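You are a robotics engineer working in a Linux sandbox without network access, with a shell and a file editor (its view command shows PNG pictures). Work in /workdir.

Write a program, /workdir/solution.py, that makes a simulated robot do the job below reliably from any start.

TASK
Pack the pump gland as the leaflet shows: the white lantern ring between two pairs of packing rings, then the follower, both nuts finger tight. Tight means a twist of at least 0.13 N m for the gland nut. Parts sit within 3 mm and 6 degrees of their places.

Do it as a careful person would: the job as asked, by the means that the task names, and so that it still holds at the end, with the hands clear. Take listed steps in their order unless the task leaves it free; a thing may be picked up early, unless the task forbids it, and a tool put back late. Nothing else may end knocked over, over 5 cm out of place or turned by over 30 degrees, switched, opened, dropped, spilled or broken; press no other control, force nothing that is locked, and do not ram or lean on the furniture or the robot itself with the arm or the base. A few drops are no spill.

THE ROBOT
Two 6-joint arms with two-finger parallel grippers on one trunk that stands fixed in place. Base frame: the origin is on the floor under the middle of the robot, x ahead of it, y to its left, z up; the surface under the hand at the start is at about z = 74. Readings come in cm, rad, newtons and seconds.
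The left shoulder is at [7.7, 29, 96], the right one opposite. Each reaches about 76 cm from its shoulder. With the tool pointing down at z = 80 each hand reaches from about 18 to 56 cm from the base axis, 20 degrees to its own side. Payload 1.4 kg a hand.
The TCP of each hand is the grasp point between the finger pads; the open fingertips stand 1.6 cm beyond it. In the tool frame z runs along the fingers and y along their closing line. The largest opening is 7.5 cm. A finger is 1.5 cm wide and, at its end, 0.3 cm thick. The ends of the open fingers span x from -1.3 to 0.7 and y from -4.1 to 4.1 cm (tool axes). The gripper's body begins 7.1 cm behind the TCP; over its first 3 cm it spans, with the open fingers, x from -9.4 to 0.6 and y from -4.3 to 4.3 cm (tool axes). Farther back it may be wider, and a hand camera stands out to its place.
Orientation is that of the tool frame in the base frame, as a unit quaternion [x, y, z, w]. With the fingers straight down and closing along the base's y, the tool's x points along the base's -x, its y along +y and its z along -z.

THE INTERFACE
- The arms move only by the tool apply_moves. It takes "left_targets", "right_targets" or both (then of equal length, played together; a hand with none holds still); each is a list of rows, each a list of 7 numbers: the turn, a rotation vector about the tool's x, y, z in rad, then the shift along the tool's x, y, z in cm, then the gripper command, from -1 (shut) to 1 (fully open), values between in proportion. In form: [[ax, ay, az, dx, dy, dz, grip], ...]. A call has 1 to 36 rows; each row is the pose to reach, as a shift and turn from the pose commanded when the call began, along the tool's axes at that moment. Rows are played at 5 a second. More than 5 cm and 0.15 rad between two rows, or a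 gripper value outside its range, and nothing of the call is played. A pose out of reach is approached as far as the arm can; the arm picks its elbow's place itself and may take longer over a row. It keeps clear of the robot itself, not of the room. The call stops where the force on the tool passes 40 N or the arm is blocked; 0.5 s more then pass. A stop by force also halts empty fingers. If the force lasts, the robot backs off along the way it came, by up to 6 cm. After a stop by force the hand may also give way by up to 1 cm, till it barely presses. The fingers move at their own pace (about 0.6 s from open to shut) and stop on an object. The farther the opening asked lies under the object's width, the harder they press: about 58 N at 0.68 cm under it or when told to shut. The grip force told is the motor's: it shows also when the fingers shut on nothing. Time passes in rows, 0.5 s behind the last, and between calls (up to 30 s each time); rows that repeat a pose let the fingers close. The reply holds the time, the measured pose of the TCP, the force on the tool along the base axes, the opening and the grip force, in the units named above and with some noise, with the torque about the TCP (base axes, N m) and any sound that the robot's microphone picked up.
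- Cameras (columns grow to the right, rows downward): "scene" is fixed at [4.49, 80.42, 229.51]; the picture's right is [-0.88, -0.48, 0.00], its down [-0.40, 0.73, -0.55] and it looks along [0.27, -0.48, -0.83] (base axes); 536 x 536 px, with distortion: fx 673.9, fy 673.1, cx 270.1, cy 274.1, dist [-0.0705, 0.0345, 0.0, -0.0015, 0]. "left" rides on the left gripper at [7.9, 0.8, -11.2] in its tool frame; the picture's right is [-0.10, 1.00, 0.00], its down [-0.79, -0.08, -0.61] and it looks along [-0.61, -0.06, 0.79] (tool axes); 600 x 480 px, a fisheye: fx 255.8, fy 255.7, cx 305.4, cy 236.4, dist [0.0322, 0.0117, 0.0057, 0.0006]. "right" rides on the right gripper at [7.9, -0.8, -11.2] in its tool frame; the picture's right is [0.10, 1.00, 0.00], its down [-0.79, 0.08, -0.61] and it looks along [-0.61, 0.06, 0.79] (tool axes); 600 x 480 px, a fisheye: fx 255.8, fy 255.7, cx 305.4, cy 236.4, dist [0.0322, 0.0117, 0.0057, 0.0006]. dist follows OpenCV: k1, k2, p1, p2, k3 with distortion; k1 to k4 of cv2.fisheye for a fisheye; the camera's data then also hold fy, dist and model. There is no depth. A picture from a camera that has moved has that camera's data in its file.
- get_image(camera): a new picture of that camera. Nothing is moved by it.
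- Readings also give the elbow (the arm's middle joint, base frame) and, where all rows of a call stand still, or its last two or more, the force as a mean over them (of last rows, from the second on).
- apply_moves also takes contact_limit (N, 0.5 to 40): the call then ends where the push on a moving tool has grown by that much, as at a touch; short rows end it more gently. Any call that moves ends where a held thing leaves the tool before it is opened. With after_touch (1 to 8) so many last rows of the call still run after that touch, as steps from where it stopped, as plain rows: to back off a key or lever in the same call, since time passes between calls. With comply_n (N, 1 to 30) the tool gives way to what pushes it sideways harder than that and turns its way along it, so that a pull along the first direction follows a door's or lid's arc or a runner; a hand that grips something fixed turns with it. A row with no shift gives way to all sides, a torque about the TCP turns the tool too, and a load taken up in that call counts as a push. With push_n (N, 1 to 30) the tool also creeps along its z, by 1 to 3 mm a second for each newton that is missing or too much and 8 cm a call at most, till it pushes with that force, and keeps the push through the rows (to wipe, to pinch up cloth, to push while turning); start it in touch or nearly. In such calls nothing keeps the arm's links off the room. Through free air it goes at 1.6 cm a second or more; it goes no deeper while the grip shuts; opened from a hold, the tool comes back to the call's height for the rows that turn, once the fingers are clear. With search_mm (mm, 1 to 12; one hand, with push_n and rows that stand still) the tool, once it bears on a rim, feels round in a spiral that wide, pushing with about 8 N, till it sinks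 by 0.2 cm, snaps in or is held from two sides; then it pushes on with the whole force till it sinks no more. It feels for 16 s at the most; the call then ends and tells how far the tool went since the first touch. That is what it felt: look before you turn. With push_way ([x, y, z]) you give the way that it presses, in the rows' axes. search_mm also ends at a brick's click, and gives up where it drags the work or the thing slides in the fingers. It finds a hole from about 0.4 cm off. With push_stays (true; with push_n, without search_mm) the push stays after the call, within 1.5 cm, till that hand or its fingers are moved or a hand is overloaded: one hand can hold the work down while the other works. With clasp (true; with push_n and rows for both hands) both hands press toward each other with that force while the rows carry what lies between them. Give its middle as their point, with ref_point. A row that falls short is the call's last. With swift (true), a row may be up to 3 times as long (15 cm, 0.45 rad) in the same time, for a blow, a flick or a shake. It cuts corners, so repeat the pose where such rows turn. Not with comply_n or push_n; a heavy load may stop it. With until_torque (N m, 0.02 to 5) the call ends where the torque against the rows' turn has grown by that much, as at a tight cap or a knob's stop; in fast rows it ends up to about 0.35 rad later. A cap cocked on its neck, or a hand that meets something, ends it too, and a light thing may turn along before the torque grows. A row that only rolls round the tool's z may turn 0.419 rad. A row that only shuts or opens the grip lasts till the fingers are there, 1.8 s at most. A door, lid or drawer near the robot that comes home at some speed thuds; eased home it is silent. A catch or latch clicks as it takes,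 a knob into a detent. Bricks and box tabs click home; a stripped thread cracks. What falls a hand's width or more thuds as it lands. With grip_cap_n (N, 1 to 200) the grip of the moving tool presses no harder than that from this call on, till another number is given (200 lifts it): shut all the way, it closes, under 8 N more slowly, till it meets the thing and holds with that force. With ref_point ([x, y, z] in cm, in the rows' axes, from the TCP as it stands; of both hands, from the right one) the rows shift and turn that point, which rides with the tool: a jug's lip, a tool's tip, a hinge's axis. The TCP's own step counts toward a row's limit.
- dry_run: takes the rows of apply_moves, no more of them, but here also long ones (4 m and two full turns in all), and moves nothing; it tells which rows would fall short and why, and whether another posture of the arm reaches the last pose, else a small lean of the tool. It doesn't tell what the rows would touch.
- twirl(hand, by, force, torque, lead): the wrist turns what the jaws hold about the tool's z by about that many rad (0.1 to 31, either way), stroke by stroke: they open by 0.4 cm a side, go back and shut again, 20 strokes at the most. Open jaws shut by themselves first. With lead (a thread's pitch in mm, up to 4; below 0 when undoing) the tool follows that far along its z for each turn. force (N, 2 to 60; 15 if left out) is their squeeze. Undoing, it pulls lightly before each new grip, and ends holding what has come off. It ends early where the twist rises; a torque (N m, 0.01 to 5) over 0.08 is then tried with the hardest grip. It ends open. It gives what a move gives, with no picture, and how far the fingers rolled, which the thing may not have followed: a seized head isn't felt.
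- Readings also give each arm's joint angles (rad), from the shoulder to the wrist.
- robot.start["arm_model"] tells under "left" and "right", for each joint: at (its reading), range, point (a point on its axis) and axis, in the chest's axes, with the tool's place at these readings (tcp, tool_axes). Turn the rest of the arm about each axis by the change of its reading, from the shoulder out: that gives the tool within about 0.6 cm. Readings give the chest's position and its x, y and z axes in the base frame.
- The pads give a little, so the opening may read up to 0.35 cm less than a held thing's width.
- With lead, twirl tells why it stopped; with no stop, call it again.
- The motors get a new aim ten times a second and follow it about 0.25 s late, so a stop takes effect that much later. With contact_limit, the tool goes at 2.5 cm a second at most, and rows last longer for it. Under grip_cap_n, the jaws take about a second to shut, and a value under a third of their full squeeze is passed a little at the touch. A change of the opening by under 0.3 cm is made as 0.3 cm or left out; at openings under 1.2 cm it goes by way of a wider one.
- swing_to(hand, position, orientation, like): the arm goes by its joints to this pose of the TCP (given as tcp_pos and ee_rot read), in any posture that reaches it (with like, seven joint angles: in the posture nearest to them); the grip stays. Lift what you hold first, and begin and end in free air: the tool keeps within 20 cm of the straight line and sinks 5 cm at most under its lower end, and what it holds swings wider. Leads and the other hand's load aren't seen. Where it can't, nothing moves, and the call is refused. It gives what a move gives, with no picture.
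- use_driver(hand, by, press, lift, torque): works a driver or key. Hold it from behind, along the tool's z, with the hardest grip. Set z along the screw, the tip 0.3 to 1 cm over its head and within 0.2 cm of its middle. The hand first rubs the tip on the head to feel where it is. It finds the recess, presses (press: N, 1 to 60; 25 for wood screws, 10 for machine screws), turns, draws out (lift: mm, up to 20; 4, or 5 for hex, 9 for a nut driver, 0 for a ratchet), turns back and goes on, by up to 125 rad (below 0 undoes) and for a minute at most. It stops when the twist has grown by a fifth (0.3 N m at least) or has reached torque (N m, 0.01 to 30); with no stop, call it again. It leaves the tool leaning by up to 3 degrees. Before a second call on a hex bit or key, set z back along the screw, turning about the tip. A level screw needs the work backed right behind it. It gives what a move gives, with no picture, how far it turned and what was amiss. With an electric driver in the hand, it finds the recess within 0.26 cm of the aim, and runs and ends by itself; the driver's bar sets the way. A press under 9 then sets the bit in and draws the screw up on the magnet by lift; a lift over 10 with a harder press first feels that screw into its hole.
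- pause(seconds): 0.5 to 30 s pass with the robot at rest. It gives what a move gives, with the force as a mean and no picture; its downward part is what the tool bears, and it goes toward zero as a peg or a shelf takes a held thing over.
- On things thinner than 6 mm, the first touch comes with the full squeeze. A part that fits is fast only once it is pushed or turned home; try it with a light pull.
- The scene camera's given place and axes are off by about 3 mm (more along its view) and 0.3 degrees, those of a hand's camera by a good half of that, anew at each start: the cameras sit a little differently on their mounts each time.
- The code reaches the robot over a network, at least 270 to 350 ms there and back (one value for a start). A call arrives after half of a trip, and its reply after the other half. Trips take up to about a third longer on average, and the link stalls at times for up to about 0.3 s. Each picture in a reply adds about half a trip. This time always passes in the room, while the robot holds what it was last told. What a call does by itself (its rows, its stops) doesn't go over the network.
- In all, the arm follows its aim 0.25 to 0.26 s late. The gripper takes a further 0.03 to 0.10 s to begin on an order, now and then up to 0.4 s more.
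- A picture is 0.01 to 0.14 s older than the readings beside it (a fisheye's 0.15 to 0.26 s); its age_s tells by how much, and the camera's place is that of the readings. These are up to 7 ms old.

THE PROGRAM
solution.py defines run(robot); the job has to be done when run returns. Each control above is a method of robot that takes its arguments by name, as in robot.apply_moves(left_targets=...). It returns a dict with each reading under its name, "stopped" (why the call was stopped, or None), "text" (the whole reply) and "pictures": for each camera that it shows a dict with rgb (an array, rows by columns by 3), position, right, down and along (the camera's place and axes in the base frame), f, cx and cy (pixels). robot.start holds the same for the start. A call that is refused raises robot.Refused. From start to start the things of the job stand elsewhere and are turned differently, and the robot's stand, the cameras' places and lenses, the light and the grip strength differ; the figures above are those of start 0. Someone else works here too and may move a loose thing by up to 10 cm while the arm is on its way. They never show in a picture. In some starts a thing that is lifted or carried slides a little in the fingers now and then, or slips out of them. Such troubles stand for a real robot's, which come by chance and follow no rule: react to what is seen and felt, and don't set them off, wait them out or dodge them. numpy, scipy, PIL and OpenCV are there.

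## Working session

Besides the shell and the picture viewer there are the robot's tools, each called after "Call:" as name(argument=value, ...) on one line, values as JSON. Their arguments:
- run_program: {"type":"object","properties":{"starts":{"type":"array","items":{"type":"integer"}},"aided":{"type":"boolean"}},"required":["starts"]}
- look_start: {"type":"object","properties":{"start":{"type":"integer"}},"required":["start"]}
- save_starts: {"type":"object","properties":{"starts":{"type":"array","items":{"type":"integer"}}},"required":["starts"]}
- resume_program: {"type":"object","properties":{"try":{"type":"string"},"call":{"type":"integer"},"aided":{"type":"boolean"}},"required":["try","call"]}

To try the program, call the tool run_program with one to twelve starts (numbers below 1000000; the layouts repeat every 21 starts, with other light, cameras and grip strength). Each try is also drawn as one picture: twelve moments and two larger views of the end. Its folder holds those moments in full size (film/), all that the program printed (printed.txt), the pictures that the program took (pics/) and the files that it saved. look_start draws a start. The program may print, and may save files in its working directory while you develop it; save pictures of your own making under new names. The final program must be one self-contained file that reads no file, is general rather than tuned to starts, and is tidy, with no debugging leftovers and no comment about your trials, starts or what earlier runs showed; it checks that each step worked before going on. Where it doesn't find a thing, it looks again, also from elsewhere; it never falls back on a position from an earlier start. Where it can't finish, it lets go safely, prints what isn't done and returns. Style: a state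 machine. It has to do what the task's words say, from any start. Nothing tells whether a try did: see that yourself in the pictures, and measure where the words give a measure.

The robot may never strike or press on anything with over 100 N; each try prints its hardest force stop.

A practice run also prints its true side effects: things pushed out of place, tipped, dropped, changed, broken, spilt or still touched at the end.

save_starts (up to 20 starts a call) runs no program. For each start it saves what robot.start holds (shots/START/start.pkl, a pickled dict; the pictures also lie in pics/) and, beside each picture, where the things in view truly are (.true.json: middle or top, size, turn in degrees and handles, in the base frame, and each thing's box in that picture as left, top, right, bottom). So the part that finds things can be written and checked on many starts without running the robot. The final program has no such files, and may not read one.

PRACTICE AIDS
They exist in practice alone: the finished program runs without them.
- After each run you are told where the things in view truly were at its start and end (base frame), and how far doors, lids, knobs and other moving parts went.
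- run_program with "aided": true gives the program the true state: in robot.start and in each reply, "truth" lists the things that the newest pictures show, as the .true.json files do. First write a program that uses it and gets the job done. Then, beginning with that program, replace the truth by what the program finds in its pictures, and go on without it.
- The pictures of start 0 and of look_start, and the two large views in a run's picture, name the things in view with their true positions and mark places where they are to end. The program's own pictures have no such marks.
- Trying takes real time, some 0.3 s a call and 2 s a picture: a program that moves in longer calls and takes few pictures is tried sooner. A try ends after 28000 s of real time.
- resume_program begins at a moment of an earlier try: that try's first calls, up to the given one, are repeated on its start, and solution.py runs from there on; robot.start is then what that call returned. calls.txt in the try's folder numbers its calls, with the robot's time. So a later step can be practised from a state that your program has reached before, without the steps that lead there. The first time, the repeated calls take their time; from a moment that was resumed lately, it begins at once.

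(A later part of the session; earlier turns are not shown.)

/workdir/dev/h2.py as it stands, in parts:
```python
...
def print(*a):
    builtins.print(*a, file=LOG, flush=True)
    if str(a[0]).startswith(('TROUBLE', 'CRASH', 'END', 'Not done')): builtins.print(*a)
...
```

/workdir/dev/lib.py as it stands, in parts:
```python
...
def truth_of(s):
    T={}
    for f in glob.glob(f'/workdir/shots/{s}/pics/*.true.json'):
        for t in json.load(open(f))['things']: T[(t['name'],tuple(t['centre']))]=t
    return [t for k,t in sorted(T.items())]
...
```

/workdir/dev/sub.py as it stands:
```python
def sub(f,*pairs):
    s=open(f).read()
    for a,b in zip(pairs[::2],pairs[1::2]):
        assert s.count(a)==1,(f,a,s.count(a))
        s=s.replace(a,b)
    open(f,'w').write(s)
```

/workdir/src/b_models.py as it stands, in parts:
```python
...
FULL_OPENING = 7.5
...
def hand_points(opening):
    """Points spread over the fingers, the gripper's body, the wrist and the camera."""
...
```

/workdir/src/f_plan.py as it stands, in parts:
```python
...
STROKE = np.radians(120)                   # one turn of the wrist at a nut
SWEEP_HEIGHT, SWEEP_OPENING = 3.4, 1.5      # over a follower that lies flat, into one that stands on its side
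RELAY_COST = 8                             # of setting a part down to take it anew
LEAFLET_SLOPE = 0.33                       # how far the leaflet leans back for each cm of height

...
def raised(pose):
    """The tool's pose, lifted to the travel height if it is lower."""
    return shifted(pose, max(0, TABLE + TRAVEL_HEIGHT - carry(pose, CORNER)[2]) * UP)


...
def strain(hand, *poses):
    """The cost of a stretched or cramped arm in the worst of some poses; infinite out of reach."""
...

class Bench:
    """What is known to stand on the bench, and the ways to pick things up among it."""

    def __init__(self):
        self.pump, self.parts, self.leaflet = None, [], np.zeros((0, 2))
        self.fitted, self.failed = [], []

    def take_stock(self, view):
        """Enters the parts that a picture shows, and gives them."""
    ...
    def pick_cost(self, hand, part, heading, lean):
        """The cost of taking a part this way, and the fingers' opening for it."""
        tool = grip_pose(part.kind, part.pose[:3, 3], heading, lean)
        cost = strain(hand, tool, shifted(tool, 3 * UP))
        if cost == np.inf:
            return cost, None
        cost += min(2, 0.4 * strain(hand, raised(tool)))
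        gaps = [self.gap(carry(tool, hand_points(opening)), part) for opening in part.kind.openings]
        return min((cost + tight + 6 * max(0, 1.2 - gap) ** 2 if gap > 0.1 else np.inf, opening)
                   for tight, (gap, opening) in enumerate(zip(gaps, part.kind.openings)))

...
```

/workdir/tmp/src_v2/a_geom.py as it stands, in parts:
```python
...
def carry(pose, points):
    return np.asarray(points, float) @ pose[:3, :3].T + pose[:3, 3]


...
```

```bash
cd /workdir && cat src/b_models.py src/e_see.py; cat mk.sh; cat dev/sub.py; ls dev; ls tries 2>/dev/null | tail -5; ls
```

```text
# ------------------------------------------------------- the things of the job
# Each shape has its origin in the middle of its foot; lengths are in cm.

TABLE = 74.0
STUD_Y, STUD_TOP, SHAFT_TOP, FLANGE_TOP = 4.8, 11.24, 11.71, 8.31
STACK_TOP, FOLLOWER_NECK = 7.8, 1.63

PUMP = [
    Prism([(x, y, 0) for x in (-6.9, 6.9) for y in (-8.43, 8.43)], 0, 0.95, NOT_GREEN, foot=False, step=0.8),
    Prism([(0, 0, 5.78)], 0.95, 2.31, BLUE, rounding=0.1, step=0.5),
    Prism([(0, 0, 3.2)], 2.31, 7.2),
    Prism([(-5, 0, 0.8), (-3, 0, 0.8)], 2.31, 5.8),
    Prism([(0, 0, 3.51), (0, 4.77, 1.33), (0, -4.77, 1.33)], 7.2, FLANGE_TOP, BLUE, BLUE,
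          [(0, 0, 2.27)], BLUE, rounding=0.08, foot=False),
    Prism([(0, 0, 1.255)], 6.3, SHAFT_TOP, ANY, rounding=0.2, foot=False, step=0.2),
    Prism([(0, STUD_Y, 0.48)], FLANGE_TOP, STUD_TOP, ANY, rounding=0.12, step=0.2),
    Prism([(0, -STUD_Y, 0.48)], FLANGE_TOP, STUD_TOP, ANY, rounding=0.12, step=0.2),
]
PACKING = [Prism([(0, 0, 2.183)], 0.03, 0.97, DARK, None, [(0, 0, 1.26)], DARK, True, rounding=0.23, step=0.2)]
LANTERN = [Prism([(0, 0, 2.177)], 0.04, 1.36, ANY, None, [(0, 0, 1.27)], LIGHT, rounding=0.05, step=0.2)]
NECK, OVAL = [(0, 0, 2.172)], [(0, 0, 2.555), (0, STUD_Y, 1.195), (0, -STUD_Y, 1.195)]
STUD_HOLES = [(0, STUD_Y, 0.557), (0, -STUD_Y, 0.557)]
FOLLOWER = [
    Prism(NECK, 0, FOLLOWER_NECK, WARM, rounding=0.15, step=0.25),
    Prism(OVAL, FOLLOWER_NECK, 2.54, WARM, WARM, [(0, 0, 1.277)] + STUD_HOLES, WARM, rounding=0.01, step=0.25),
]
FOLLOWER_NECK_UP = [
    Prism(OVAL, 0, 2.54 - FOLLOWER_NECK, WARM, WARM, STUD_HOLES, WARM, rounding=0.01, foot=False, step=0.25),
    Prism(NECK, 2.54 - FOLLOWER_NECK, 2.54, ANY, rounding=0.15, foot=False, step=0.25),
]
HEXAGON = [(0.908 * np.cos(a), 0.908 * np.sin(a), 0.05) for a in np.arange(6) * np.pi / 3]
NUT, NUT_OVER_FOLLOWER = ([Prism(HEXAGON, 0.06, 0.94, mix, ANY, [(0, 0, 0.44)], WARM, step=0.1)] for mix in (WARM, ANY))

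# The shaft's sides at the mouth of the bore, seen along x. A ring that hangs there hides them.
FREE_SHAFT = [Wire([([(-0.1, 1.255 * side, z) for z in (8.0, 8.9)], (0, side, 0)) for side in (-1, 1)], ANY, 0.06)]


# Colour tests, on the logarithms of red, green and blue over the bench's own.
def is_bench(r, g, b):
    return (np.abs(r - g) < 0.15) & (np.abs(b - g) < 0.2)


def is_blue(r, g, b):
    return (b - r > 0.45) & (b - g > 0.35)


def is_black(r, g, b):
    return (r - g > 0.13) & (g < -0.3) & (r - b < 0.5)


def is_white(r, g, b):
    return (r > 0.35) & (r - g > 0.15) & (r - b < 0.55)


def is_warm(r, g, b):
    return r - b > 0.6


@dataclass(eq=False)
class Kind:
    """A kind of part, and how it is found and held."""
    name: str
    shape: list
    colour: object
    height: float
    radius: float          # of its round middle
    trial_yaws: range      # degrees; where the search for its turn begins
    grips: dict            # the hand's headings in the part's frame (degrees), each with a cost
    grip_height: float     # of the fingers' lowest corner over its foot
    width: float           # as the gripper reads it
    openings: tuple        # of the fingers on the way to it: with room to spare, and in a tight spot
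    weight: float = 0.0    # N, where it matters to the arm


def grips_around(period, first, costs):
    return {middle + aside: cost for middle in range(first, 360, period)
            for off, cost in costs.items() for aside in (-off, off)}


ANY_GRIP = grips_around(15, 0, {0: 0})
PACKING_RING = Kind("packing ring", PACKING, is_black, 1.0, 2.2, range(1), ANY_GRIP, 0.2, 4.3, (6.2, 5.3))
LANTERN_RING = Kind("lantern ring", LANTERN, is_white, 1.4, 2.2, range(1), ANY_GRIP, 0.3, 4.35, (6.2, 5.3))
GLAND_FOLLOWER = Kind("follower", FOLLOWER, is_warm, 2.5, 2.8, range(0, 180, 20),
                      grips_around(180, 90, {0: 0, 15: 0, 28: 1.5, 39: 3}), 1.0, 5.2, (7.5, 7.0), 3.7)
UPSET_FOLLOWER = Kind("follower", FOLLOWER_NECK_UP, is_warm, 2.5, 2.8, range(0, 180, 12),
                      ANY_GRIP, 1.2, 4.35, (6.6, 5.6), 3.7)
GLAND_NUT = Kind("nut", NUT, is_warm, 1.0, 0.9, range(0, 60, 20),
                 grips_around(60, 0, {0: 0, 18: 2}), 0.25, 1.62, (3.5, 2.6))


def turn_in_grip(kind, grip):
    """How far a part turns as the fingers shut on it: the follower, till its straight sides lie flat."""
    off = wrap(grip - np.pi / 2, np.pi)
    return off - np.clip(off, -0.29, 0.29) if kind is GLAND_FOLLOWER else 0.0


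@dataclass(eq=False)
class Part:
    kind: Kind
    pose: np.ndarray

    def distance(self, other):
        return np.linalg.norm(self.pose[:2, 3] - other.pose[:2, 3])

    def overlaps(self, other):
        return self.distance(other) < 0.7 * (self.kind.radius + other.kind.radius)


# A finger's cross-sections: z, least x, thickness. Its edge toward the camera is straight.
FULL_OPENING = 7.5
FINGER_X = 0.75
CORNER = np.array([FINGER_X, 0, 1.6])      # the lowest point between the fingers of a leaning hand
FINGER = [(1.6, -0.4, 0.15), (-1.0, -2.85, 0.6), (-3.4, -5.85, 1.7), (-4.6, -9.4, 2.0), (-6.5, -9.4, 2.4)]


def fingertips(opening):
    """The fingertips' outline as the hand's own camera sees it, in the tool's frame."""
    lines = []
    for side in (-1, 1):
        inner = side * opening / 2
        tip, end = (FINGER_X, inner, 1.6), (FINGER_X, inner + side * 0.15, 1.6)
        lines += [([end, (FINGER_X, inner + side * 0.45, 0.0)], (0, side, 0)),
                  ([tip, end], (0, 0, 1)),
                  ([tip, (-0.4, inner, 1.6), (-1.35, inner, 0.6)], (0, -side, 0))]
    return [Wire(lines, DARK, 0.06)]


def hand_blocks(opening):
    """The corners of convex blocks that make up the fingers and the gripper's body."""
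    blocks = [[(x, y, z) for x in (FINGER_X, -9.4) for y in (-4.6, 0, 4.6) for z in (-6.3, -10)]]
    for side in (-1, 1):
        for pair in zip(FINGER, FINGER[1:]):
            blocks.append([(x, side * (opening / 2 + y), z) for z, back, thick in pair
                           for x in (FINGER_X, back) for y in (0, thick)])
    return [np.array(block) for block in blocks]


@cache
def hand_points(opening):
    """Points spread over the fingers, the gripper's body, the wrist and the camera."""
    points = []
    for z in np.arange(1.6, -6.6, -0.5):
        back, thick = (np.interp(-z, [-row[0] for row in FINGER], [row[i] for row in FINGER]) for i in (1, 2))
        points += [(x, side * (opening / 2 + y), z) for x in np.linspace(FINGER_X, back, 5)
                   for side in (-1, 1) for y in (0, thick)]
    half = 4.6 + (FULL_OPENING - opening) / 2
    points += product(np.linspace(FINGER_X, -9.4, 7), np.linspace(-half, half, 9), (-6.5, -10))
    points += product((2, 4, 6, 8, 9.5), (-2.3, 0, 2.3), (-9.8, -13))
    points += [(-4.5 + 4 * np.cos(a), 4 * np.sin(a), z) for a in np.arange(0, 6.2, 0.52) for z in range(-12, -29, -2)]
    return np.array(points)


# ------------------------------------------------------------ finding things

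CELL = 0.2
BENCH = np.stack(np.meshgrid(np.arange(15, 80, CELL), np.arange(-60, 50, CELL), TABLE), -1)[:, :, 0]


class Overhead:
    """A picture laid flat on a level above the bench; colours are logarithms over the bench's own."""

    def __init__(self, view, height, screens=()):
        points = BENCH + height * UP
        pixels = np.float32(view.project(carry(inverse(view.eye), points)))
        covered = np.zeros_like(view.blocked)
        for shape, pose in screens:
            for prism in shape:
                view.cover(covered, carry(inverse(view.eye) @ pose, prism.corners))
        steep = unit(view.eye[:3, 3] - points)[..., 2] > 0.3
        self.seen = steep & view.sees(pixels) & (cv2.remap(covered, pixels, None, cv2.INTER_NEAREST) == 0)
        colours = np.log(np.maximum(cv2.blur(view.sample(pixels), (3, 3)), 0) + 4)
        if self.seen.any():
            colours -= np.median(colours[self.seen], axis=0)
        self.colours = colours.transpose(2, 0, 1)

    def where(self, test):
        return test(*self.colours) & self.seen

    def patches(self, test, radius, most=9, shyness=0.7):
        """The middles of round patches of a colour, best first; shyness counts against crowded ones."""
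        reach = int((radius + 2.5) / CELL)
        away = np.hypot(*np.mgrid[-reach:reach + 1, -reach:reach + 1]) * CELL
        inside, around = away <= radius, (away > radius + 1.5) & (away <= radius + 2.5)
        filled = cv2.filter2D(np.float32(self.where(test)), -1, inside / inside.sum())
        crowded = cv2.filter2D(np.float32(self.seen & ~is_bench(*self.colours)), -1, around / around.sum())
        score = filled - shyness * crowded
        found = []
        while score.max() > 0.2 and len(found) < most:
            found.append(BENCH[np.unravel_index(score.argmax(), score.shape)])
            score[np.linalg.norm(BENCH - found[-1], axis=-1) < 1.5 * radius + 0.5] = 0
        return found

    def blots(self, test, least_area):
        """The cells (x, y) of each large, coherent area of a colour."""
        mask = cv2.morphologyEx(np.uint8(self.where(test)), cv2.MORPH_OPEN, np.ones((5, 5)))
        _, labels, sizes, _ = cv2.connectedComponentsWithStats(mask)
        large = np.flatnonzero(sizes[:, cv2.CC_STAT_AREA] * CELL ** 2 > least_area)
        return [np.float32(BENCH[labels == label][:, :2]) for label in large if label]


def fit_thing(view, shape, guess, doubt, span=0, screens=()):
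    """fit_shape in the base frame, after a search of so many pixels; also counts the edge points."""
    to_camera = inverse(view.eye)
    guess, screens = to_camera @ guess, [(other, to_camera @ pose) for other, pose in screens]
    start = search_shape(view, shape, guess, span, screens) if span else None
    reaches = [reach for reach in (16, 12, 8, 6) if reach < span] + [4, 3, 2, 2]
    pose, share = fit_shape(view, shape, guess, doubt, reaches, screens, start)
    return Fit(view.eye @ pose, share, len(visible_edges(view, shape, pose, screens)[0]))


def find_pump(view, hand):
    """The pump's pose as a picture shows it, with its x away from the robot, or None."""
    free = np.diag(np.square([5, 5, 0, 0, 0, 0.5]))
    guesses = [frame(middle, yaw * UP) for middle in Overhead(view, 3.5).patches(is_blue, 5, 2, 0)
               for yaw in np.radians([-60, -30, 0, 30, 60, 90])]
    fits = [fit_thing(view, PUMP, guess, hand.doubt_about(guess, 0.03) + free, 20) for guess in guesses]
    fits = [fit for fit in fits if fit.share > 0.68 and fit.count > 150]
    if not fits:
        return None
    seen = max(fits, key=lambda fit: fit.share).pose
    return seen @ frame(turn=np.pi * UP * (seen[0, 0] < 0))


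def find_parts(view, screens, known):
    """The loose parts that a picture shows lying on the bench, sought by their colours and where they were."""
    found = []
    doubt, span = ([1, 1, 0.2, 0.01, 0.01, 0.3], 6) if view.anchored else ([1.5, 1.5, 1.5, 0.04, 0.04, 0.3], 9)
    for kinds in ([GLAND_FOLLOWER, UPSET_FOLLOWER], [LANTERN_RING], [PACKING_RING], [GLAND_NUT]):
        others = screens + [(part.kind.shape, part.pose) for part in found]
        middles = Overhead(view, 0.8 * kinds[0].height, others).patches(kinds[0].colour, kinds[0].radius)
        places = [[Part(kind, frame(middle, yaw * UP)) for kind in kinds for yaw in np.radians(kind.trial_yaws)]
                  for middle in middles]
        for guesses in places + [[part] for part in known if part.kind in kinds]:
            fits = [(fit_thing(view, each.kind.shape, each.pose, doubt, span, others), each.kind) for each in guesses]
            fit, kind = max(fits, key=lambda pair: pair[0].share)
            part = Part(kind, fit.pose)
            if fit.share > 0.62 and fit.count > 60 and not any(part.overlaps(other) for other in found):
                found.append(part)
    return found


def find_leaflet(view, screens):
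    """The corners of the outline that the leaflet's front throws on the bench."""
    blots = Overhead(view, 0, screens).blots(is_white, 60)
    return cv2.convexHull(np.vstack(blots))[:, 0] if blots else np.zeros((0, 2))


def find_lumps(view, screens):
    """The middle and the crosswise heading of each brass thing of the follower's size, however it lies."""
    lumps = []
    for cells in Overhead(view, 2.4, screens).blots(is_warm, 15):
        spreads, axes = np.linalg.eigh(np.cov(cells.T))
        if 2.2 < np.sqrt(spreads[1]) < 4 and spreads[1] > 2 * spreads[0]:
            lumps.append((np.r_[cells.mean(0), TABLE], heading_of(axes[:, 0])))
    return lumps
#!/bin/bash
# usage: mk.sh [extra python lines]   (dev build)
cd /workdir; cat src/*.py dev/h2.py > solution.py; for l in "$@"; do if [ -f "$l" ]; then cat "$l"; else echo "$l"; fi >> solution.py; done; python -m py_compile solution.py
def sub(f,*pairs):
    s=open(f).read()
    for a,b in zip(pairs[::2],pairs[1::2]):
        assert s.count(a)==1,(f,a,s.count(a))
        s=s.replace(a,b)
    open(f,'w').write(s)
around.py
base0.py
bundle.py
dips.py
elbow.py
final_state.py
flip.py
flip2.py
geo.py
h2.py
harness.py
lg.sh
lib.py
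mont.py
off.py
order.py
refine.py
seq.py
st.py
stats.py
sub.py
tight.py
twist.py
ups.py
window.py
x1.py
x2.py
x3.py
x4.py
xb.py
zoom.py
__pycache__
dev
mk.sh
pics
runs
shots
solution.py
src
start0
tmp
tools_mont.py
```

```bash
cd /workdir && cat dev/off.py | head -60; echo ------; head -40 dev/tight.py; echo -----; head -30 dev/lib.py; ls runs | tail -8; ls shots | wc -l
```

```text
import sys, glob, json, pickle, numpy as np, types, cv2
sys.path.insert(0,'/workdir'); 
exec(''.join(open(f).read() for f in sorted(glob.glob('/workdir/src/*.py'))))
np.set_printoptions(precision=2, suppress=True, linewidth=200)
def load(run):
    start = pickle.load(open(f'/workdir/shots/{run.split("start")[1]}/start.pkl','rb'))
    rob = types.SimpleNamespace(start=start)
    rows=[l.split() for l in open(f'/workdir/runs/{run}/calls.txt')]
    shots=[int(r[0]) for r in rows if r[3]=='get_image']
    files=[f for f in sorted(glob.glob(f'/workdir/runs/{run}/pics/*.json'), key=lambda f:int(f.split('/')[-1].split('_')[0])) if '/000_' not in f]
    hands={n:Hand(rob,n) for n in ('right','left')}
    for h in hands.values(): h.raw=h.mount; h.calibrate(View(start['pictures'][h.name]))
    return hands, dict(zip(shots,files))
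def view_of(hands, f, pump, opening=7.5):
    d=json.load(open(f)); d['rgb']=cv2.imread(f[:-4]+'png')[...,::-1]
    h=hands['left' if 'left' in f else 'right']; v=View(d)
    h.motors=h.chain.solve(v.pose@inverse(h.raw),None,0)[0]; h.opening=opening; h.block_fingers(v)
    v.eye=h.pose@h.mount
    fit=fit_thing(v,PUMP,pump,h.doubt_about(pump,0.04),60)
    if fit.share>.55:
        h.believe(pump@inverse(fit.pose)@h.pose); v.eye=h.pose@h.mount; v.anchored=True
    return h,v,fit
------
import re,glob,sys,pickle,numpy as np
for f in sorted(glob.glob('/workdir/runs/%s/dev.txt'%sys.argv[1])):
    log={e[0]:e[3] for e in pickle.load(open(f.replace('dev.txt','log.pkl'),'rb'))}
    st=None;out=[];print(f.split('/')[-2]);done=0;W=[]
    for l in open(f):
        m=re.match(r'== (\w+) done (\d)',l)
        if m:
            if st=='tighten_nut': print('     ',' '.join(out),' w %.2f..%.2f'%(min(W),max(W)),'LEAVE'*(m[1]=='leave_nut')); out=[];W=[]
            st,done=m[1],int(m[2])
        m=re.match(r'   @(\d+)',l)
        if m and done==8 and log[int(m[1])].get('truth'):
            T=sorted([t for t in log[int(m[1])]['truth'] if 'centre' in t and('nut' in t['name'] or 'foll' in t['name'])],key=lambda t:(t['name'],t['centre'][1]))
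            print('  ',m[1],st[:5],*['%s %.1f %.1f y%.0f t%s |'%(t['name'][6],t['centre'][1],t['centre'][2],t['yaw'],t['tilt']) for t in T])
        m=re.match(r'   #(\d+) t\d+ (\w)',l)
        if m and st=='tighten_nut':
            r=log[int(m[1])];h={'r':'right','l':'left'}[m[2]]
            out.append('%d'%(100*r[h+'_wrist_torque'][2]));W.append(r[h+'_gripper_width'])
            if 'sound' in r['text'] or 'click' in r['text']: out.append('SOUND')
-----
import glob,json,pickle,sys,os
for _f in sorted(glob.glob('/workdir/src/*.py')): exec(compile(open(_f).read(),_f,'exec'))
np.set_printoptions(precision=2,suppress=True,linewidth=200)
def ld(s): return pickle.load(open(f'/workdir/shots/{s}/start.pkl','rb'))
def loadpic(f):
    p=json.load(open(f+'.json'));p['rgb']=cv2.imread(f+'.png')[...,::-1];return p
def draw(view,items,sc=4,pad=12,box=None,gam=0.75):
    P=[visible_edges(view,it[0],it[1],it[2] if len(it)>2 else ())[1] for it in items]
    A=np.concatenate(P);h,w=view.rgb.shape[:2]
    if box is None:
        a,b=np.maximum(A.min(0)-pad,0).astype(int);c,d=np.minimum(A.max(0)+pad,(w,h)).astype(int)
    else: a,b,c,d=box
    im=(255*(view.rgb[b:d,a:c,::-1]/255)**gam).astype(np.uint8)
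    im=cv2.resize(im,None,fx=sc,fy=sc,interpolation=cv2.INTER_CUBIC)
    for p,col in zip(P,[(0,255,255),(0,0,255),(255,0,255),(0,255,0)]*5):
        for u in p: cv2.circle(im,tuple(np.rint((u-(a,b)+.5)*sc*16-8).astype(int)),16,col,-1,cv2.LINE_AA,4)
    return im
def tile(ims,cols,out,labels=None):
    H=max(i.shape[0] for i in ims);W=max(i.shape[1] for i in ims)
    ims=[np.pad(i,((0,H-i.shape[0]),(0,W-i.shape[1]),(0,0))) for i in ims]
    if labels:
        for i,l in zip(ims,labels): cv2.putText(i,str(l),(4,16),0,.55,(0,255,255),1)
    while len(ims)%cols: ims.append(np.zeros_like(ims[0]))
    cv2.imwrite(out,np.vstack([np.hstack(ims[i:i+cols]) for i in range(0,len(ims),cols)]),[cv2.IMWRITE_JPEG_QUALITY,90] if out.endswith('jpg') else [])
def truth_of(s):
    T={}
    for f in glob.glob(f'/workdir/shots/{s}/pics/*.true.json'):
        for t in json.load(open(f))['things']: T[(t['name'],tuple(t['centre']))]=t
    return [t for k,t in sorted(T.items())]
def loadv(f):
032_start3
032_start40
032_start54
033_start40
034_start28
034_start3
034_start40
034_start54
24
```

```bash
cd /workdir && cp -r src tmp/src_before_trunk && cat > /tmp/e.py <<'EOF'
exec(open('dev/sub.py').read())
sub('src/f_plan.py',
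'''SWEEP_HEIGHT, SWEEP_OPENING = 3.4, 1.5      # over''','''SWEEP_HEIGHT, SWEEP_OPENING = 3.4, 1.5     # over''',
'''LEAFLET_SLOPE =''','''TRUNK_FRONT, TRUNK_SIDE = 13, 21           # the robot doesn't let a hand in there
LEAFLET_SLOPE =''',
'''class Bench:''','''def cramp(tool):
    """The cost of a hand that comes too near to the robot's own trunk."""
    x, y, _ = carry(tool, hand_points(FULL_OPENING)).T
    return 2 * (TRUNK_FRONT - x[np.abs(y) < TRUNK_SIDE].min(initial=TRUNK_FRONT))


class Bench:''',
'''        cost += min(2, 0.4 * strain(hand, raised(tool)))
''','''        cost += min(2, 0.4 * strain(hand, raised(tool))) + cramp(tool)
''')
EOF
python /tmp/e.py && python - <<'EOF'
exec(open('/workdir/dev/lib.py').read())
T=truth_of(0)
for t in T: print({k:t[k] for k in t if k in('name','centre','yaw','size','top')})
EOF
```

```text
{'name': 'gland follower', 'centre': [57.9, -23.3, 75.3], 'size': [11.8, 5.2, 2.6], 'yaw': -81.0}
{'name': 'gland nut', 'centre': [56.0, -34.6, 74.5], 'size': [2.0, 1.7, 1.0], 'yaw': -100.0}
{'name': 'gland nut', 'centre': [60.6, -41.4, 74.5], 'size': [2.0, 1.7, 1.0], 'yaw': -109.0}
{'name': 'lantern ring', 'centre': [53.1, 12.6, 74.7], 'size': [4.4, 4.4, 1.4], 'yaw': -92.0}
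{'name': 'packing ring', 'centre': [38.3, 6.1, 74.5], 'size': [4.4, 4.4, 1.0], 'yaw': -100.0}
{'name': 'packing ring', 'centre': [46.3, 27.6, 74.5], 'size': [4.4, 4.4, 1.0], 'yaw': -90.0}
{'name': 'packing ring', 'centre': [53.3, 3.2, 74.5], 'size': [4.4, 4.4, 1.0], 'yaw': -96.0}
{'name': 'packing ring', 'centre': [64.9, 2.1, 74.5], 'size': [4.4, 4.4, 1.0], 'yaw': -87.0}
```

```bash
cd /workdir && cat src/b_fit.py
```

```text
# ------------------------------------------------- shapes and outline fitting

# Colour mixes that are higher inside an outline than outside it.
BLUE = (-0.5, -0.5, 1.0)
NOT_GREEN = (0.8, -1.0, 0.2)
WARM = (1.0, -0.5, -0.5)
DARK = (-0.2, -0.2, -0.2)
LIGHT = (0.2, 0.2, 0.2)
ANY = (0.0, 0.0, 0.0)

Fit = namedtuple("Fit", "pose share count")


class Prism:
    """The hull of some discs (x, y, radius) between two heights, with rounded rims.

    outline, crease and hole are the colour mixes of its silhouette, of its near upper rim and
    of its holes; None leaves that edge out of the fit. Of a see_through hole only the gap shows.
    """

    def __init__(self, discs, bottom, top, outline=None, crease=None, holes=(), hole=None,
                 see_through=False, rounding=0.0, foot=True, step=0.3):
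        self.discs = np.array(discs, float)
        self.bottom, self.top, self.rounding, self.foot = bottom, top, rounding, foot
        self.outline, self.crease, self.holes, self.hole = outline, crease, holes, hole
        self.see_through, self.step = see_through, step
        angles = np.linspace(0, 2 * np.pi, 721) + 1e-4
        self.directions = np.c_[np.cos(angles), np.sin(angles)]
        self.support = self.farthest(self.directions)
        self.rim, self.normals = self.spread(self.support)
        self.corners = np.array([(x, y, z) for x, y in self.support[:-1:20] for z in (bottom, top)])
        self.walls = self.directions[:-1:20]
        self.offsets = (self.support[:-1:20] * self.walls).sum(1) - 0.3 * rounding

    def farthest(self, directions):
        best = self.discs[np.argmax(directions @ self.discs[:, :2].T + self.discs[:, 2], 1)]
        return best[:, :2] + best[:, 2:] * directions

    def spread(self, loop):
        """Evenly spaced points of a closed loop, with their outward normals."""
        along = np.r_[0, np.cumsum(np.linalg.norm(np.diff(loop, axis=0), axis=1))]
        count = max(12, int(along[-1] / self.step))
        marks = (np.arange(count) + 0.5) * along[-1] / count
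        points = np.c_[np.interp(marks, along, loop[:, 0]), np.interp(marks, along, loop[:, 1])]
        piece = np.searchsorted(along, marks)
        way = unit(loop[piece] - loop[piece - 1])
        return points, np.c_[way[:, 1], -way[:, 0]]

    def grazing(self, rim, normals, eye):
        """Where sight lines graze the wall, and whether the wall faces the eye there."""
        facing = ((eye[:2] - rim) * normals).sum(1)
        front = facing > 0
        height = np.where(front, self.bottom + self.rounding, self.top - self.rounding)
        out = unit(np.c_[normals * np.maximum(eye[2] - height, 0.1)[:, None], -facing])
        return np.c_[rim - self.rounding * normals, height] + self.rounding * out, out, front

    def edges(self, eye):
        """(points, tangents, outward directions, colour mix) of each edge seen from the eye."""
        def level(points, normals, out, keep, mix):
            tangents = np.c_[-normals[:, 1], normals[:, 0], np.zeros(len(normals))]
            return points[keep], tangents[keep], out[keep], mix

        def near_rim(rim, normals, front, mix):
            points = np.c_[rim - 0.3 * self.rounding * normals, np.full(len(rim), self.top - 0.3 * self.rounding)]
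            return level(points, normals, np.c_[normals, -np.ones(len(rim))], front, mix)

        found = []
        points, out, front = self.grazing(self.rim, self.normals, eye)
        if self.outline:
            found.append(level(points, self.normals, out, ~front | self.foot, self.outline))
            heights = np.arange(self.bottom + self.rounding + 0.1, self.top - self.rounding, self.step)
            facing = ((eye[:2] - self.support) * self.directions).sum(1) > 0
            for i in np.flatnonzero(facing[1:] != facing[:-1]):
                ones = np.ones((len(heights), 1))
                found.append((np.c_[ones * self.support[i], heights], ones * UP,
                              ones * np.r_[self.directions[i], 0], self.outline))
        if self.crease:
            found.append(near_rim(self.rim, self.normals, front, self.crease))
        for x, y, radius in self.holes if self.hole else ():
            rim, normals = self.spread((x, y) + radius * self.directions)
            points, out, front = self.grazing(rim, -normals, eye)
            if not self.see_through:
                found.append(near_rim(rim, -normals, front, self.hole))
                found.append(level(points, -normals, out, ~front, self.hole))
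                continue
            for height, keep in ((self.top - 0.5 * self.rounding, front), (self.bottom + 0.5 * self.rounding, ~front)):
                share = (height - points[:, 2:]) / (eye[2] - points[:, 2:])
                mouth = points[:, :2] + share * (eye[:2] - points[:, :2])
                keep = keep & (np.linalg.norm(mouth - (x, y), axis=1) < radius)
                found.append(level(points, -normals, out, keep, self.hole))
        return found

    def hides(self, points, eye, margin):
        """Whether the sight lines from the points to the eye pass through the prism."""
        planes = np.r_[np.c_[self.walls, np.zeros(len(self.walls))], [UP, -UP]]
        room = np.r_[self.offsets, self.top, -self.bottom] + margin - points @ planes.T
        rate = (eye - points) @ planes.T
        share = room / np.where(np.abs(rate) < 1e-9, 1e-9, rate)
        enter = np.where(rate < 0, share, 0).max(1)
        leave = np.where(rate >= 0, share, 1).min(1)
        return np.maximum(enter, 0.02) < leave

    def gap(self, points):
        """About how near the points come to the prism or to the space under it."""
        aside = (points[:, :2] @ self.walls.T - self.offsets).max(1)
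        return np.maximum(aside, points[:, 2] - self.top).min()


def visible_edges(view, shape, pose, screens=()):
    """The edge points of a shape at a pose (camera frame) that nothing hides."""
    eye = inverse(pose)[:3, 3]
    parts = [(p, t, o, np.tile(mix, (len(p), 1)), np.full(len(p), i))
             for i, prism in enumerate(shape) for p, t, o, mix in prism.edges(eye)]
    points, tangents, outs, mixes, owner = (np.concatenate(column) for column in zip(*parts))
    pixels = view.project(carry(pose, points))
    keep = view.sees(pixels)
    for i, prism in enumerate(shape):
        keep &= (owner == i) | ~prism.hides(points, eye, 0.03)
    for other, other_pose in screens:
        relative = inverse(other_pose) @ pose
        for prism in other:
            keep &= ~prism.hides(carry(relative, points), carry(relative, eye), 0.15)
    along = unit(view.project(carry(pose, points + 0.02 * tangents)) - pixels)
    across = np.c_[along[:, 1], -along[:, 0]]
    outward = view.project(carry(pose, points + 0.02 * outs)) - pixels
    across *= np.sign((across * outward).sum(1))[:, None]
    return points[keep], pixels[keep], across[keep], mixes[keep]


def edge_strength(view, pixels, across, mixes, reach):
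    """How strongly the picture steps at each half pixel across the edge points."""
    offsets = np.arange(-reach - 1, reach + 1.1, 0.5)
    line = pixels[:, None] + offsets[:, None] * across[:, None]
    aside = 0.8 * across[:, None, ::-1] * (1, -1)
    colours = (view.sample(line - aside) + view.sample(line) + view.sample(line + aside)) / 3
    steps = colours[:, :-4] - colours[:, 4:]
    strength = np.where(mixes.any(1)[:, None], (steps * mixes[:, None]).sum(2), 0.3 * np.linalg.norm(steps, axis=2))
    return offsets[2:-2], np.maximum(strength, 0) * view.sees(line[:, 2:-2])


def match_edges(view, pixels, across, mixes, reach):
    """The picture's edge near each point: its offset in pixels and a weight."""
    offsets, strength = edge_strength(view, pixels, across, mixes, reach)
    middle = strength[:, 1:-1]
    peaks = (middle >= strength[:, :-2]) & (middle > strength[:, 2:])
    merit = peaks * np.sqrt(middle) * np.exp(-0.5 * (offsets[1:-1] / (0.8 * reach)) ** 2)
    rows, best = np.arange(len(pixels)), merit.argmax(1) + 1
    before, at, after = (strength[rows, best + i] for i in (-1, 0, 1))
    fine = np.clip(0.5 * (before - after) / np.minimum(before - 2 * at + after, -1e-6), -1, 1)
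    return offsets[best] + 0.5 * fine, (merit.max(1) > 0) * np.clip((at - 2.5) / 8, 0, 1)


def edge_slopes(view, pose, points, across):
    """Pixels across each edge for a small shift and turn of the shape in its own frame."""
    base = view.project(carry(pose, points))
    slope = np.stack([((view.project(carry(pose, points + 1e-3 * axis)) - base) * across).sum(1)
                      for axis in np.eye(3)], 1) / 1e-3
    return np.c_[slope, np.cross(points, slope)]


def fit_shape(view, shape, guess, doubt, reaches=(6, 4, 3, 2, 2), screens=(), start=None):
    """Fits a shape's edges to the picture; poses are in the camera's frame.

    doubt holds the guess's standard errors (shifts in cm, then turns in rad, in the shape's
    frame), or their covariance.
    Gives the pose and the share of the visible edge points that the picture bears out.
    """
    pose = guess if start is None else start
    prior = np.linalg.inv(doubt if np.ndim(doubt) == 2 else np.diag(np.square(doubt)))
    for reach in reaches:
        points, pixels, across, mixes = visible_edges(view, shape, pose, screens)
        if len(points) < 8:
            return guess, 0.0
        offsets, weights = match_edges(view, pixels, across, mixes, reach)
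        slopes = edge_slopes(view, pose, points, across)
        drift = inverse(guess) @ pose
        drift = np.r_[drift[:3, 3], turn_of(drift)]
        step = np.zeros(6)
        for scale in (0.6 * reach, 0.4 * reach, 0.25 * reach, 0.2 * reach):
            trust = weights / (1 + ((offsets - slopes @ step) / scale) ** 2) / max(1.0, 0.4 * reach) ** 2
            step = np.linalg.solve(slopes.T @ (trust[:, None] * slopes) + prior,
                                   slopes.T @ (trust * offsets) - prior @ drift)
        pose = pose @ frame(step[:3], step[3:])
    return pose, float(np.mean((weights > 0.2) & (np.abs(offsets - slopes @ step) < 0.9)))


def search_shape(view, shape, guess, span, screens=()):
    """The guess, moved across the picture by up to span pixels to where the edges fit best."""
    _, pixels, across, mixes = visible_edges(view, shape, guess, screens)
    if len(pixels) < 8:
        return guess
    offsets, strength = edge_strength(view, pixels, across, mixes, int(1.5 * span) + 1)
    strength = cv2.blur(np.sqrt(np.minimum(strength, 30)), (5, 1))
    moves = np.mgrid[-span:span + 1, -span:span + 1].reshape(2, -1).T
    moves = moves[np.linalg.norm(moves, axis=1) <= span]
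    columns = np.rint(2 * (moves @ across.T - offsets[0])).astype(int)
    move = moves[strength[np.arange(len(pixels)), columns].mean(1).argmax()]
    middle = guess[:3, 3]
    slopes = (view.project(middle + 1e-3 * np.eye(3)) - view.project(middle)).T / 1e-3
    shift = np.linalg.pinv(slopes) @ move
    return frame(turn=np.cross(middle, shift) / (middle @ middle)) @ guess


class Wire:
    """Fixed edges, each a polyline with the direction that points out of the body."""

    def __init__(self, lines, mix, step):
        self.found = []
        for corners, out in lines:
            corners = np.array(corners, float)
            for a, b in zip(corners, corners[1:]):
                count = max(2, int(np.linalg.norm(b - a) / step))
                share = (np.arange(count)[:, None] + 0.5) / count
                self.found.append((a + share * (b - a), np.tile(unit(b - a), (count, 1)),
                                   np.tile(out, (count, 1)), mix))

    def edges(self, eye):
        return self.found

    def hides(self, points, eye, margin):
        return np.zeros(len(points), bool)
```

```bash
cd /workdir && cat src/*.py > solution.py && python -m py_compile solution.py && awk 'length>120 {print FILENAME": "FNR}' solution.py; python - <<'EOF'
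import ast,re,collections
s=open('/workdir/solution.py').read()
t=ast.parse(s)
names=set()
for n in ast.walk(t):
    if isinstance(n,(ast.FunctionDef,ast.ClassDef)): names.add(n.name)
    if isinstance(n,ast.Name) and isinstance(n.ctx,ast.Store): names.add(n.id)
    if isinstance(n,ast.Attribute) and isinstance(n.ctx,ast.Store): names.add(n.attr)
    if isinstance(n,ast.arg): names.add(n.arg)
    if isinstance(n,ast.alias): names.add(n.asname or n.name)
print([n for n in sorted(names) if len(re.findall(r'\b'+n+r'\b',s))<2])
print(re.findall(r'open\(|truth|pickle|start\d|debug',s))
EOF
python -m pyflakes solution.py 2>&1 | head; wc solution.py
```

```text
['run']
[]
python3.13: No module named pyflakes
 1655  9546 80027 solution.py
```

```bash
cd /workdir && cp solution.py tmp/final_v3.py
```

```text
(no output)
```

Call:
run_program(starts=[312,313,314,315,316,317,318,319,320,321,322,323])

```text
start 312: the program ran to its end; ended at 1056 s after 512 calls; force stops 0; side effects: none; picture: runs/035_start312/film.png
truly, at the start (base frame, cm): packing ring middle [42.8, -1.5, 74.5], turned -124.0 degrees; packing ring middle [42.6, 18.4, 74.5], turned -124.0 degrees; lantern ring middle [54.5, 10.6, 74.7], turned -105.0 degrees; packing ring middle [62.1, 14.5, 74.5], turned -82.0 degrees; packing ring middle [55.7, 27.0, 74.5], turned -62.0 degrees; gland follower middle [62.6, -28.9, 75.3], turned -81.0 degrees; gland nut middle [55.6, -26.3, 74.5], turned -75.0 degrees; gland nut middle [44.0, -40.5, 74.5], turned -86.0 degrees
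truly, at the end (base frame, cm): packing ring middle [54.0, -9.9, 81.3], turned -108.0 degrees; gland follower middle [54.0, -10.0, 83.1], turned -91.0 degrees; gland nut middle [54.0, -5.2, 84.9], turned 111.0 degrees; gland nut middle [54.0, -14.8, 84.8], turned -163.0 degrees
the nut isn't where it should be
Done; the nuts stand fast at 0.44 and 0.64 N m

start 313: the program ran to its end; ended at 1027 s after 509 calls; force stops 0; side effects: none; picture: runs/035_start313/film.png
truly, at the start (base frame, cm): packing ring middle [51.1, -0.7, 74.5], turned -86.0 degrees; packing ring middle [39.2, 0.9, 74.5], turned -124.0 degrees; lantern ring middle [45.6, -7.5, 74.7], turned -103.0 degrees; packing ring middle [62.6, 1.3, 74.5], turned -102.0 degrees; packing ring middle [44.4, 9.9, 74.5], turned -113.0 degrees; gland follower middle [58.9, -41.3, 75.3], turned -81.0 degrees; gland nut middle [55.9, -30.5, 74.5], turned -117.0 degrees; gland nut middle [41.6, -37.2, 74.5], turned -86.0 degrees
truly, at the end (base frame, cm): packing ring middle [54.0, -20.0, 77.9], turned -103.0 degrees; packing ring middle [54.0, -20.0, 76.9], turned -168.0 degrees; lantern ring middle [54.0, -19.9, 79.1], turned -121.0 degrees; packing ring middle [54.0, -20.0, 81.3], turned -119.0 degrees; packing ring middle [54.0, -20.0, 80.3], turned -152.0 degrees; gland follower middle [54.0, -20.0, 83.1], turned -90.0 degrees; gland nut middle [54.0, -24.8, 84.8], turned 44.0 degrees; gland nut middle [54.0, -15.2, 85.0], turned -115.0 degrees
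the lantern ring isn't where it should be
Done; the nuts stand fast at 0.49 and 0.65 N m

start 314: the program ran to its end; ended at 523 s after 260 calls; force stops 0; side effects: none; picture: runs/035_start314/film.png
truly, at the start (base frame, cm): packing ring middle [35.2, 6.0, 74.5], turned -78.0 degrees; packing ring middle [34.6, 17.0, 74.5], turned -60.0 degrees; lantern ring middle [55.1, 8.4, 74.7], turned -106.0 degrees; packing ring middle [53.4, 1.5, 74.5], turned -87.0 degrees; packing ring middle [55.2, 25.8, 74.5], turned -88.0 degrees; gland follower middle [64.4, -22.3, 75.3], turned -59.0 degrees; gland nut middle [47.4, -29.4, 74.5], turned -101.0 degrees; gland nut middle [41.6, -31.1, 74.5], turned -101.0 degrees
truly, at the end (base frame, cm): packing ring middle [54.0, -10.0, 81.3], turned -68.0 degrees; gland follower middle [64.4, -22.3, 75.3], turned -59.0 degrees; gland nut middle [47.4, -29.4, 74.5], turned -101.0 degrees; gland nut middle [41.6, -31.1, 74.5], turned -101.0 degrees
Not done: follower, nut, nut, tightening the nuts

start 315: the program ran to its end; ended at 1111 s after 536 calls; force stops 0; side effects: none; picture: runs/035_start315/film.png
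truly, at the start (base frame, cm): packing ring middle [53.3, 3.2, 74.5], turned -96.0 degrees; packing ring middle [38.3, 6.1, 74.5], turned -100.0 degrees; lantern ring middle [53.1, 12.6, 74.7], turned -92.0 degrees; packing ring middle [64.9, 2.2, 74.5], turned -87.0 degrees; packing ring middle [46.3, 27.6, 74.5], turned -90.0 degrees; gland follower middle [57.9, -23.2, 75.3], turned -81.0 degrees; gland nut middle [56.1, -34.6, 74.5], turned -100.0 degrees; gland nut middle [60.7, -41.4, 74.5], turned -109.0 degrees
truly, at the end (base frame, cm): packing ring middle [54.0, -10.0, 81.3], turned -99.0 degrees; gland follower middle [54.1, -10.0, 83.1], turned -91.0 degrees; gland nut middle [54.0, -14.8, 84.9], turned -131.0 degrees; gland nut middle [54.0, -5.2, 84.9], turned -49.0 degrees
the nut isn't where it should be
Done; the nuts stand fast at 0.72 and 0.65 N m

start 316: the program ran to its end; ended at 1069 s after 532 calls; force stops 0; side effects: none; picture: runs/035_start316/film.png
truly, at the start (base frame, cm): packing ring middle [46.4, 2.6, 74.5], turned -64.0 degrees; packing ring middle [43.0, 10.2, 74.5], turned -92.0 degrees; lantern ring middle [57.3, 14.6, 74.7], turned -71.0 degrees; packing ring middle [64.6, 12.5, 74.5], turned -74.0 degrees; packing ring middle [49.1, 21.6, 74.5], turned -57.0 degrees; gland follower middle [58.0, -32.4, 75.3], turned -116.0 degrees; gland nut middle [45.9, -23.5, 74.5], turned -65.0 degrees; gland nut middle [40.0, -39.8, 74.5], turned -52.0 degrees
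truly, at the end (base frame, cm): packing ring middle [54.0, -10.0, 81.3], turned -92.0 degrees; gland follower middle [54.0, -10.0, 83.1], turned -91.0 degrees; gland nut middle [54.0, -5.2, 84.9], turned 90.0 degrees; gland nut middle [54.0, -14.8, 84.8], turned -36.0 degrees
Done; the nuts stand fast at 0.44 and 0.51 N m

start 317: the program ran to its end; ended at 1066 s after 506 calls; force stops 0; side effects: none; picture: runs/035_start317/film.png
truly, at the start (base frame, cm): packing ring middle [39.6, -3.4, 74.5], turned -97.0 degrees; packing ring middle [46.0, 18.5, 74.5], turned -60.0 degrees; lantern ring middle [55.7, 16.6, 74.7], turned -104.0 degrees; packing ring middle [62.3, 4.6, 74.5], turned -69.0 degrees; packing ring middle [53.4, 27.2, 74.5], turned -68.0 degrees; gland follower middle [60.2, -34.1, 75.3], turned -41.0 degrees; gland nut middle [38.3, -18.5, 74.5], turned -127.0 degrees; gland nut middle [45.2, -36.1, 74.5], turned -105.0 degrees
truly, at the end (base frame, cm): packing ring middle [54.0, -10.0, 81.3], turned -81.0 degrees; gland follower middle [54.1, -10.0, 83.1], turned 90.0 degrees; gland nut middle [54.0, -5.2, 84.9], turned -83.0 degrees; gland nut middle [54.0, -14.8, 84.9], turned -119.0 degrees
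the nut isn't where it should be
Done; the nuts stand fast at 0.46 and 0.66 N m

start 318: the program ran to its end; ended at 1139 s after 535 calls; force stops 0; side effects: none; picture: runs/035_start318/film.png
truly, at the start (base frame, cm): packing ring middle [46.0, 3.7, 74.5], turned -67.0 degrees; packing ring middle [43.2, 19.5, 74.5], turned -119.0 degrees; lantern ring middle [56.3, 10.5, 74.7], turned -79.0 degrees; packing ring middle [63.5, 1.7, 74.5], turned -88.0 degrees; packing ring middle [55.8, 19.9, 74.5], turned -61.0 degrees; gland follower middle [64.2, -34.6, 75.3], turned -83.0 degrees; gland nut middle [48.5, -20.7, 74.5], turned -125.0 degrees; gland nut middle [41.2, -35.9, 74.5], turned -62.0 degrees
truly, at the end (base frame, cm): gland follower middle [54.0, -10.0, 83.1], turned 89.0 degrees; gland nut middle [54.0, -14.8, 84.8], turned 130.0 degrees; gland nut middle [54.0, -5.2, 84.9], turned 160.0 degrees
the packing ring didn't go over the shaft
the packing ring didn't go over the shaft
Done; the nuts stand fast at 0.56 and 0.55 N m

start 319: the program ran to its end; ended at 1043 s after 504 calls; force stops 0; side effects: none; picture: runs/035_start319/film.png
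truly, at the start (base frame, cm): packing ring middle [33.7, 5.9, 74.5], turned -121.0 degrees; packing ring middle [47.5, 16.3, 74.5], turned -124.0 degrees; lantern ring middle [57.0, 16.4, 74.7], turned -78.0 degrees; packing ring middle [57.5, 5.5, 74.5], turned -127.0 degrees; packing ring middle [58.6, 28.2, 74.5], turned -80.0 degrees; gland follower middle [60.4, -25.0, 75.3], turned -99.0 degrees; gland nut middle [36.5, -28.0, 74.5], turned -70.0 degrees; gland nut middle [50.0, -32.8, 74.5], turned -103.0 degrees
truly, at the end (base frame, cm): packing ring middle [54.0, -10.0, 81.3], turned -139.0 degrees; gland follower middle [54.1, -10.0, 83.1], turned -91.0 degrees; gland nut middle [54.0, -5.2, 84.9], turned 102.0 degrees; gland nut middle [54.0, -14.8, 84.9], turned -118.0 degrees
Done; the nuts stand fast at 0.48 and 0.72 N m

start 320: the program ran to its end; ended at 1141 s after 544 calls; force stops 0; side effects: none; picture: runs/035_start320/film.png
truly, at the start (base frame, cm): packing ring middle [43.3, 7.0, 74.5], turned -100.0 degrees; packing ring middle [35.6, 14.0, 74.5], turned -89.0 degrees; lantern ring middle [54.1, 4.3, 74.7], turned -99.0 degrees; packing ring middle [51.6, 14.5, 74.5], turned -54.0 degrees; packing ring middle [45.8, 23.0, 74.5], turned -98.0 degrees; gland follower middle [56.7, -26.0, 75.3], turned -42.0 degrees; gland nut middle [46.8, -24.4, 74.5], turned -52.0 degrees; gland nut middle [42.5, -34.7, 74.5], turned -59.0 degrees
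truly, at the end (base frame, cm): packing ring middle [54.0, -9.9, 81.3], turned -78.0 degrees; gland follower middle [54.0, -10.0, 83.1], turned 90.0 degrees; gland nut middle [54.0, -14.8, 84.8], turned -156.0 degrees; gland nut middle [54.0, -5.2, 84.9], turned 150.0 degrees
Done; the nuts stand fast at 0.58 and 0.57 N m

start 321: the program ran to its end; ended at 1129 s after 534 calls; force stops 0; side effects: none; picture: runs/035_start321/film.png
truly, at the start (base frame, cm): packing ring middle [47.7, 7.4, 74.5], turned -102.0 degrees; packing ring middle [41.2, 14.7, 74.5], turned -90.0 degrees; lantern ring middle [64.9, 16.8, 74.7], turned -111.0 degrees; packing ring middle [54.3, 11.1, 74.5], turned -88.0 degrees; packing ring middle [55.9, 23.2, 74.5], turned -75.0 degrees; gland follower middle [65.8, -26.2, 75.3], turned -80.0 degrees; gland nut middle [46.1, -33.6, 74.5], turned -71.0 degrees; gland nut middle [50.9, -34.4, 74.5], turned -101.0 degrees
truly, at the end (base frame, cm): packing ring middle [54.0, -9.9, 81.3], turned -114.0 degrees; gland follower middle [54.0, -10.0, 83.1], turned -91.0 degrees; gland nut middle [54.0, -5.2, 84.9], turned 98.0 degrees; gland nut middle [54.0, -14.8, 84.8], turned -150.0 degrees
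Done; the nuts stand fast at 0.44 and 0.57 N m

start 322: the program ran to its end; ended at 1063 s after 516 calls; force stops 0; side effects: none; picture: runs/035_start322/film.png
truly, at the start (base frame, cm): packing ring middle [41.9, 3.4, 74.5], turned -54.0 degrees; packing ring middle [44.7, 20.3, 74.5], turned -107.0 degrees; lantern ring middle [52.1, 2.0, 74.7], turned -76.0 degrees; packing ring middle [59.7, 11.2, 74.5], turned -111.0 degrees; packing ring middle [59.7, 27.6, 74.5], turned -115.0 degrees; gland follower middle [55.7, -33.2, 75.3], turned -103.0 degrees; gland nut middle [41.6, -31.0, 74.5], turned -95.0 degrees; gland nut middle [34.8, -34.7, 74.5], turned -95.0 degrees
truly, at the end (base frame, cm): packing ring middle [54.0, -9.9, 81.3], turned -136.0 degrees; gland follower middle [54.0, -10.0, 83.1], turned -91.0 degrees; gland nut middle [54.0, -5.2, 85.0], turned -132.0 degrees; gland nut middle [54.0, -14.8, 84.8], turned -120.0 degrees
Done; the nuts stand fast at 0.46 and 0.54 N m

start 323: the program ran to its end; ended at 1085 s after 533 calls; force stops 0; side effects: none; picture: runs/035_start323/film.png
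truly, at the start (base frame, cm): packing ring middle [42.2, 8.8, 74.5], turned -124.0 degrees; packing ring middle [39.2, 17.9, 74.5], turned -82.0 degrees; lantern ring middle [58.8, 1.2, 74.7], turned -128.0 degrees; packing ring middle [51.6, 7.6, 74.5], turned -102.0 degrees; packing ring middle [55.7, 17.2, 74.5], turned -118.0 degrees; gland follower middle [55.2, -26.3, 75.3], turned -87.0 degrees; gland nut middle [48.1, -23.1, 74.5], turned -97.0 degrees; gland nut middle [43.2, -30.2, 74.5], turned -110.0 degrees
truly, at the end (base frame, cm): packing ring middle [54.0, -9.9, 81.3], turned -106.0 degrees; gland follower middle [54.0, -10.0, 83.1], turned -91.0 degrees; gland nut middle [54.0, -14.8, 84.9], turned 132.0 degrees; gland nut middle [54.0, -5.2, 84.9], turned 64.0 degrees
the packing ring isn't where it should be
Done; the nuts stand fast at 0.54 and 0.58 N m
```

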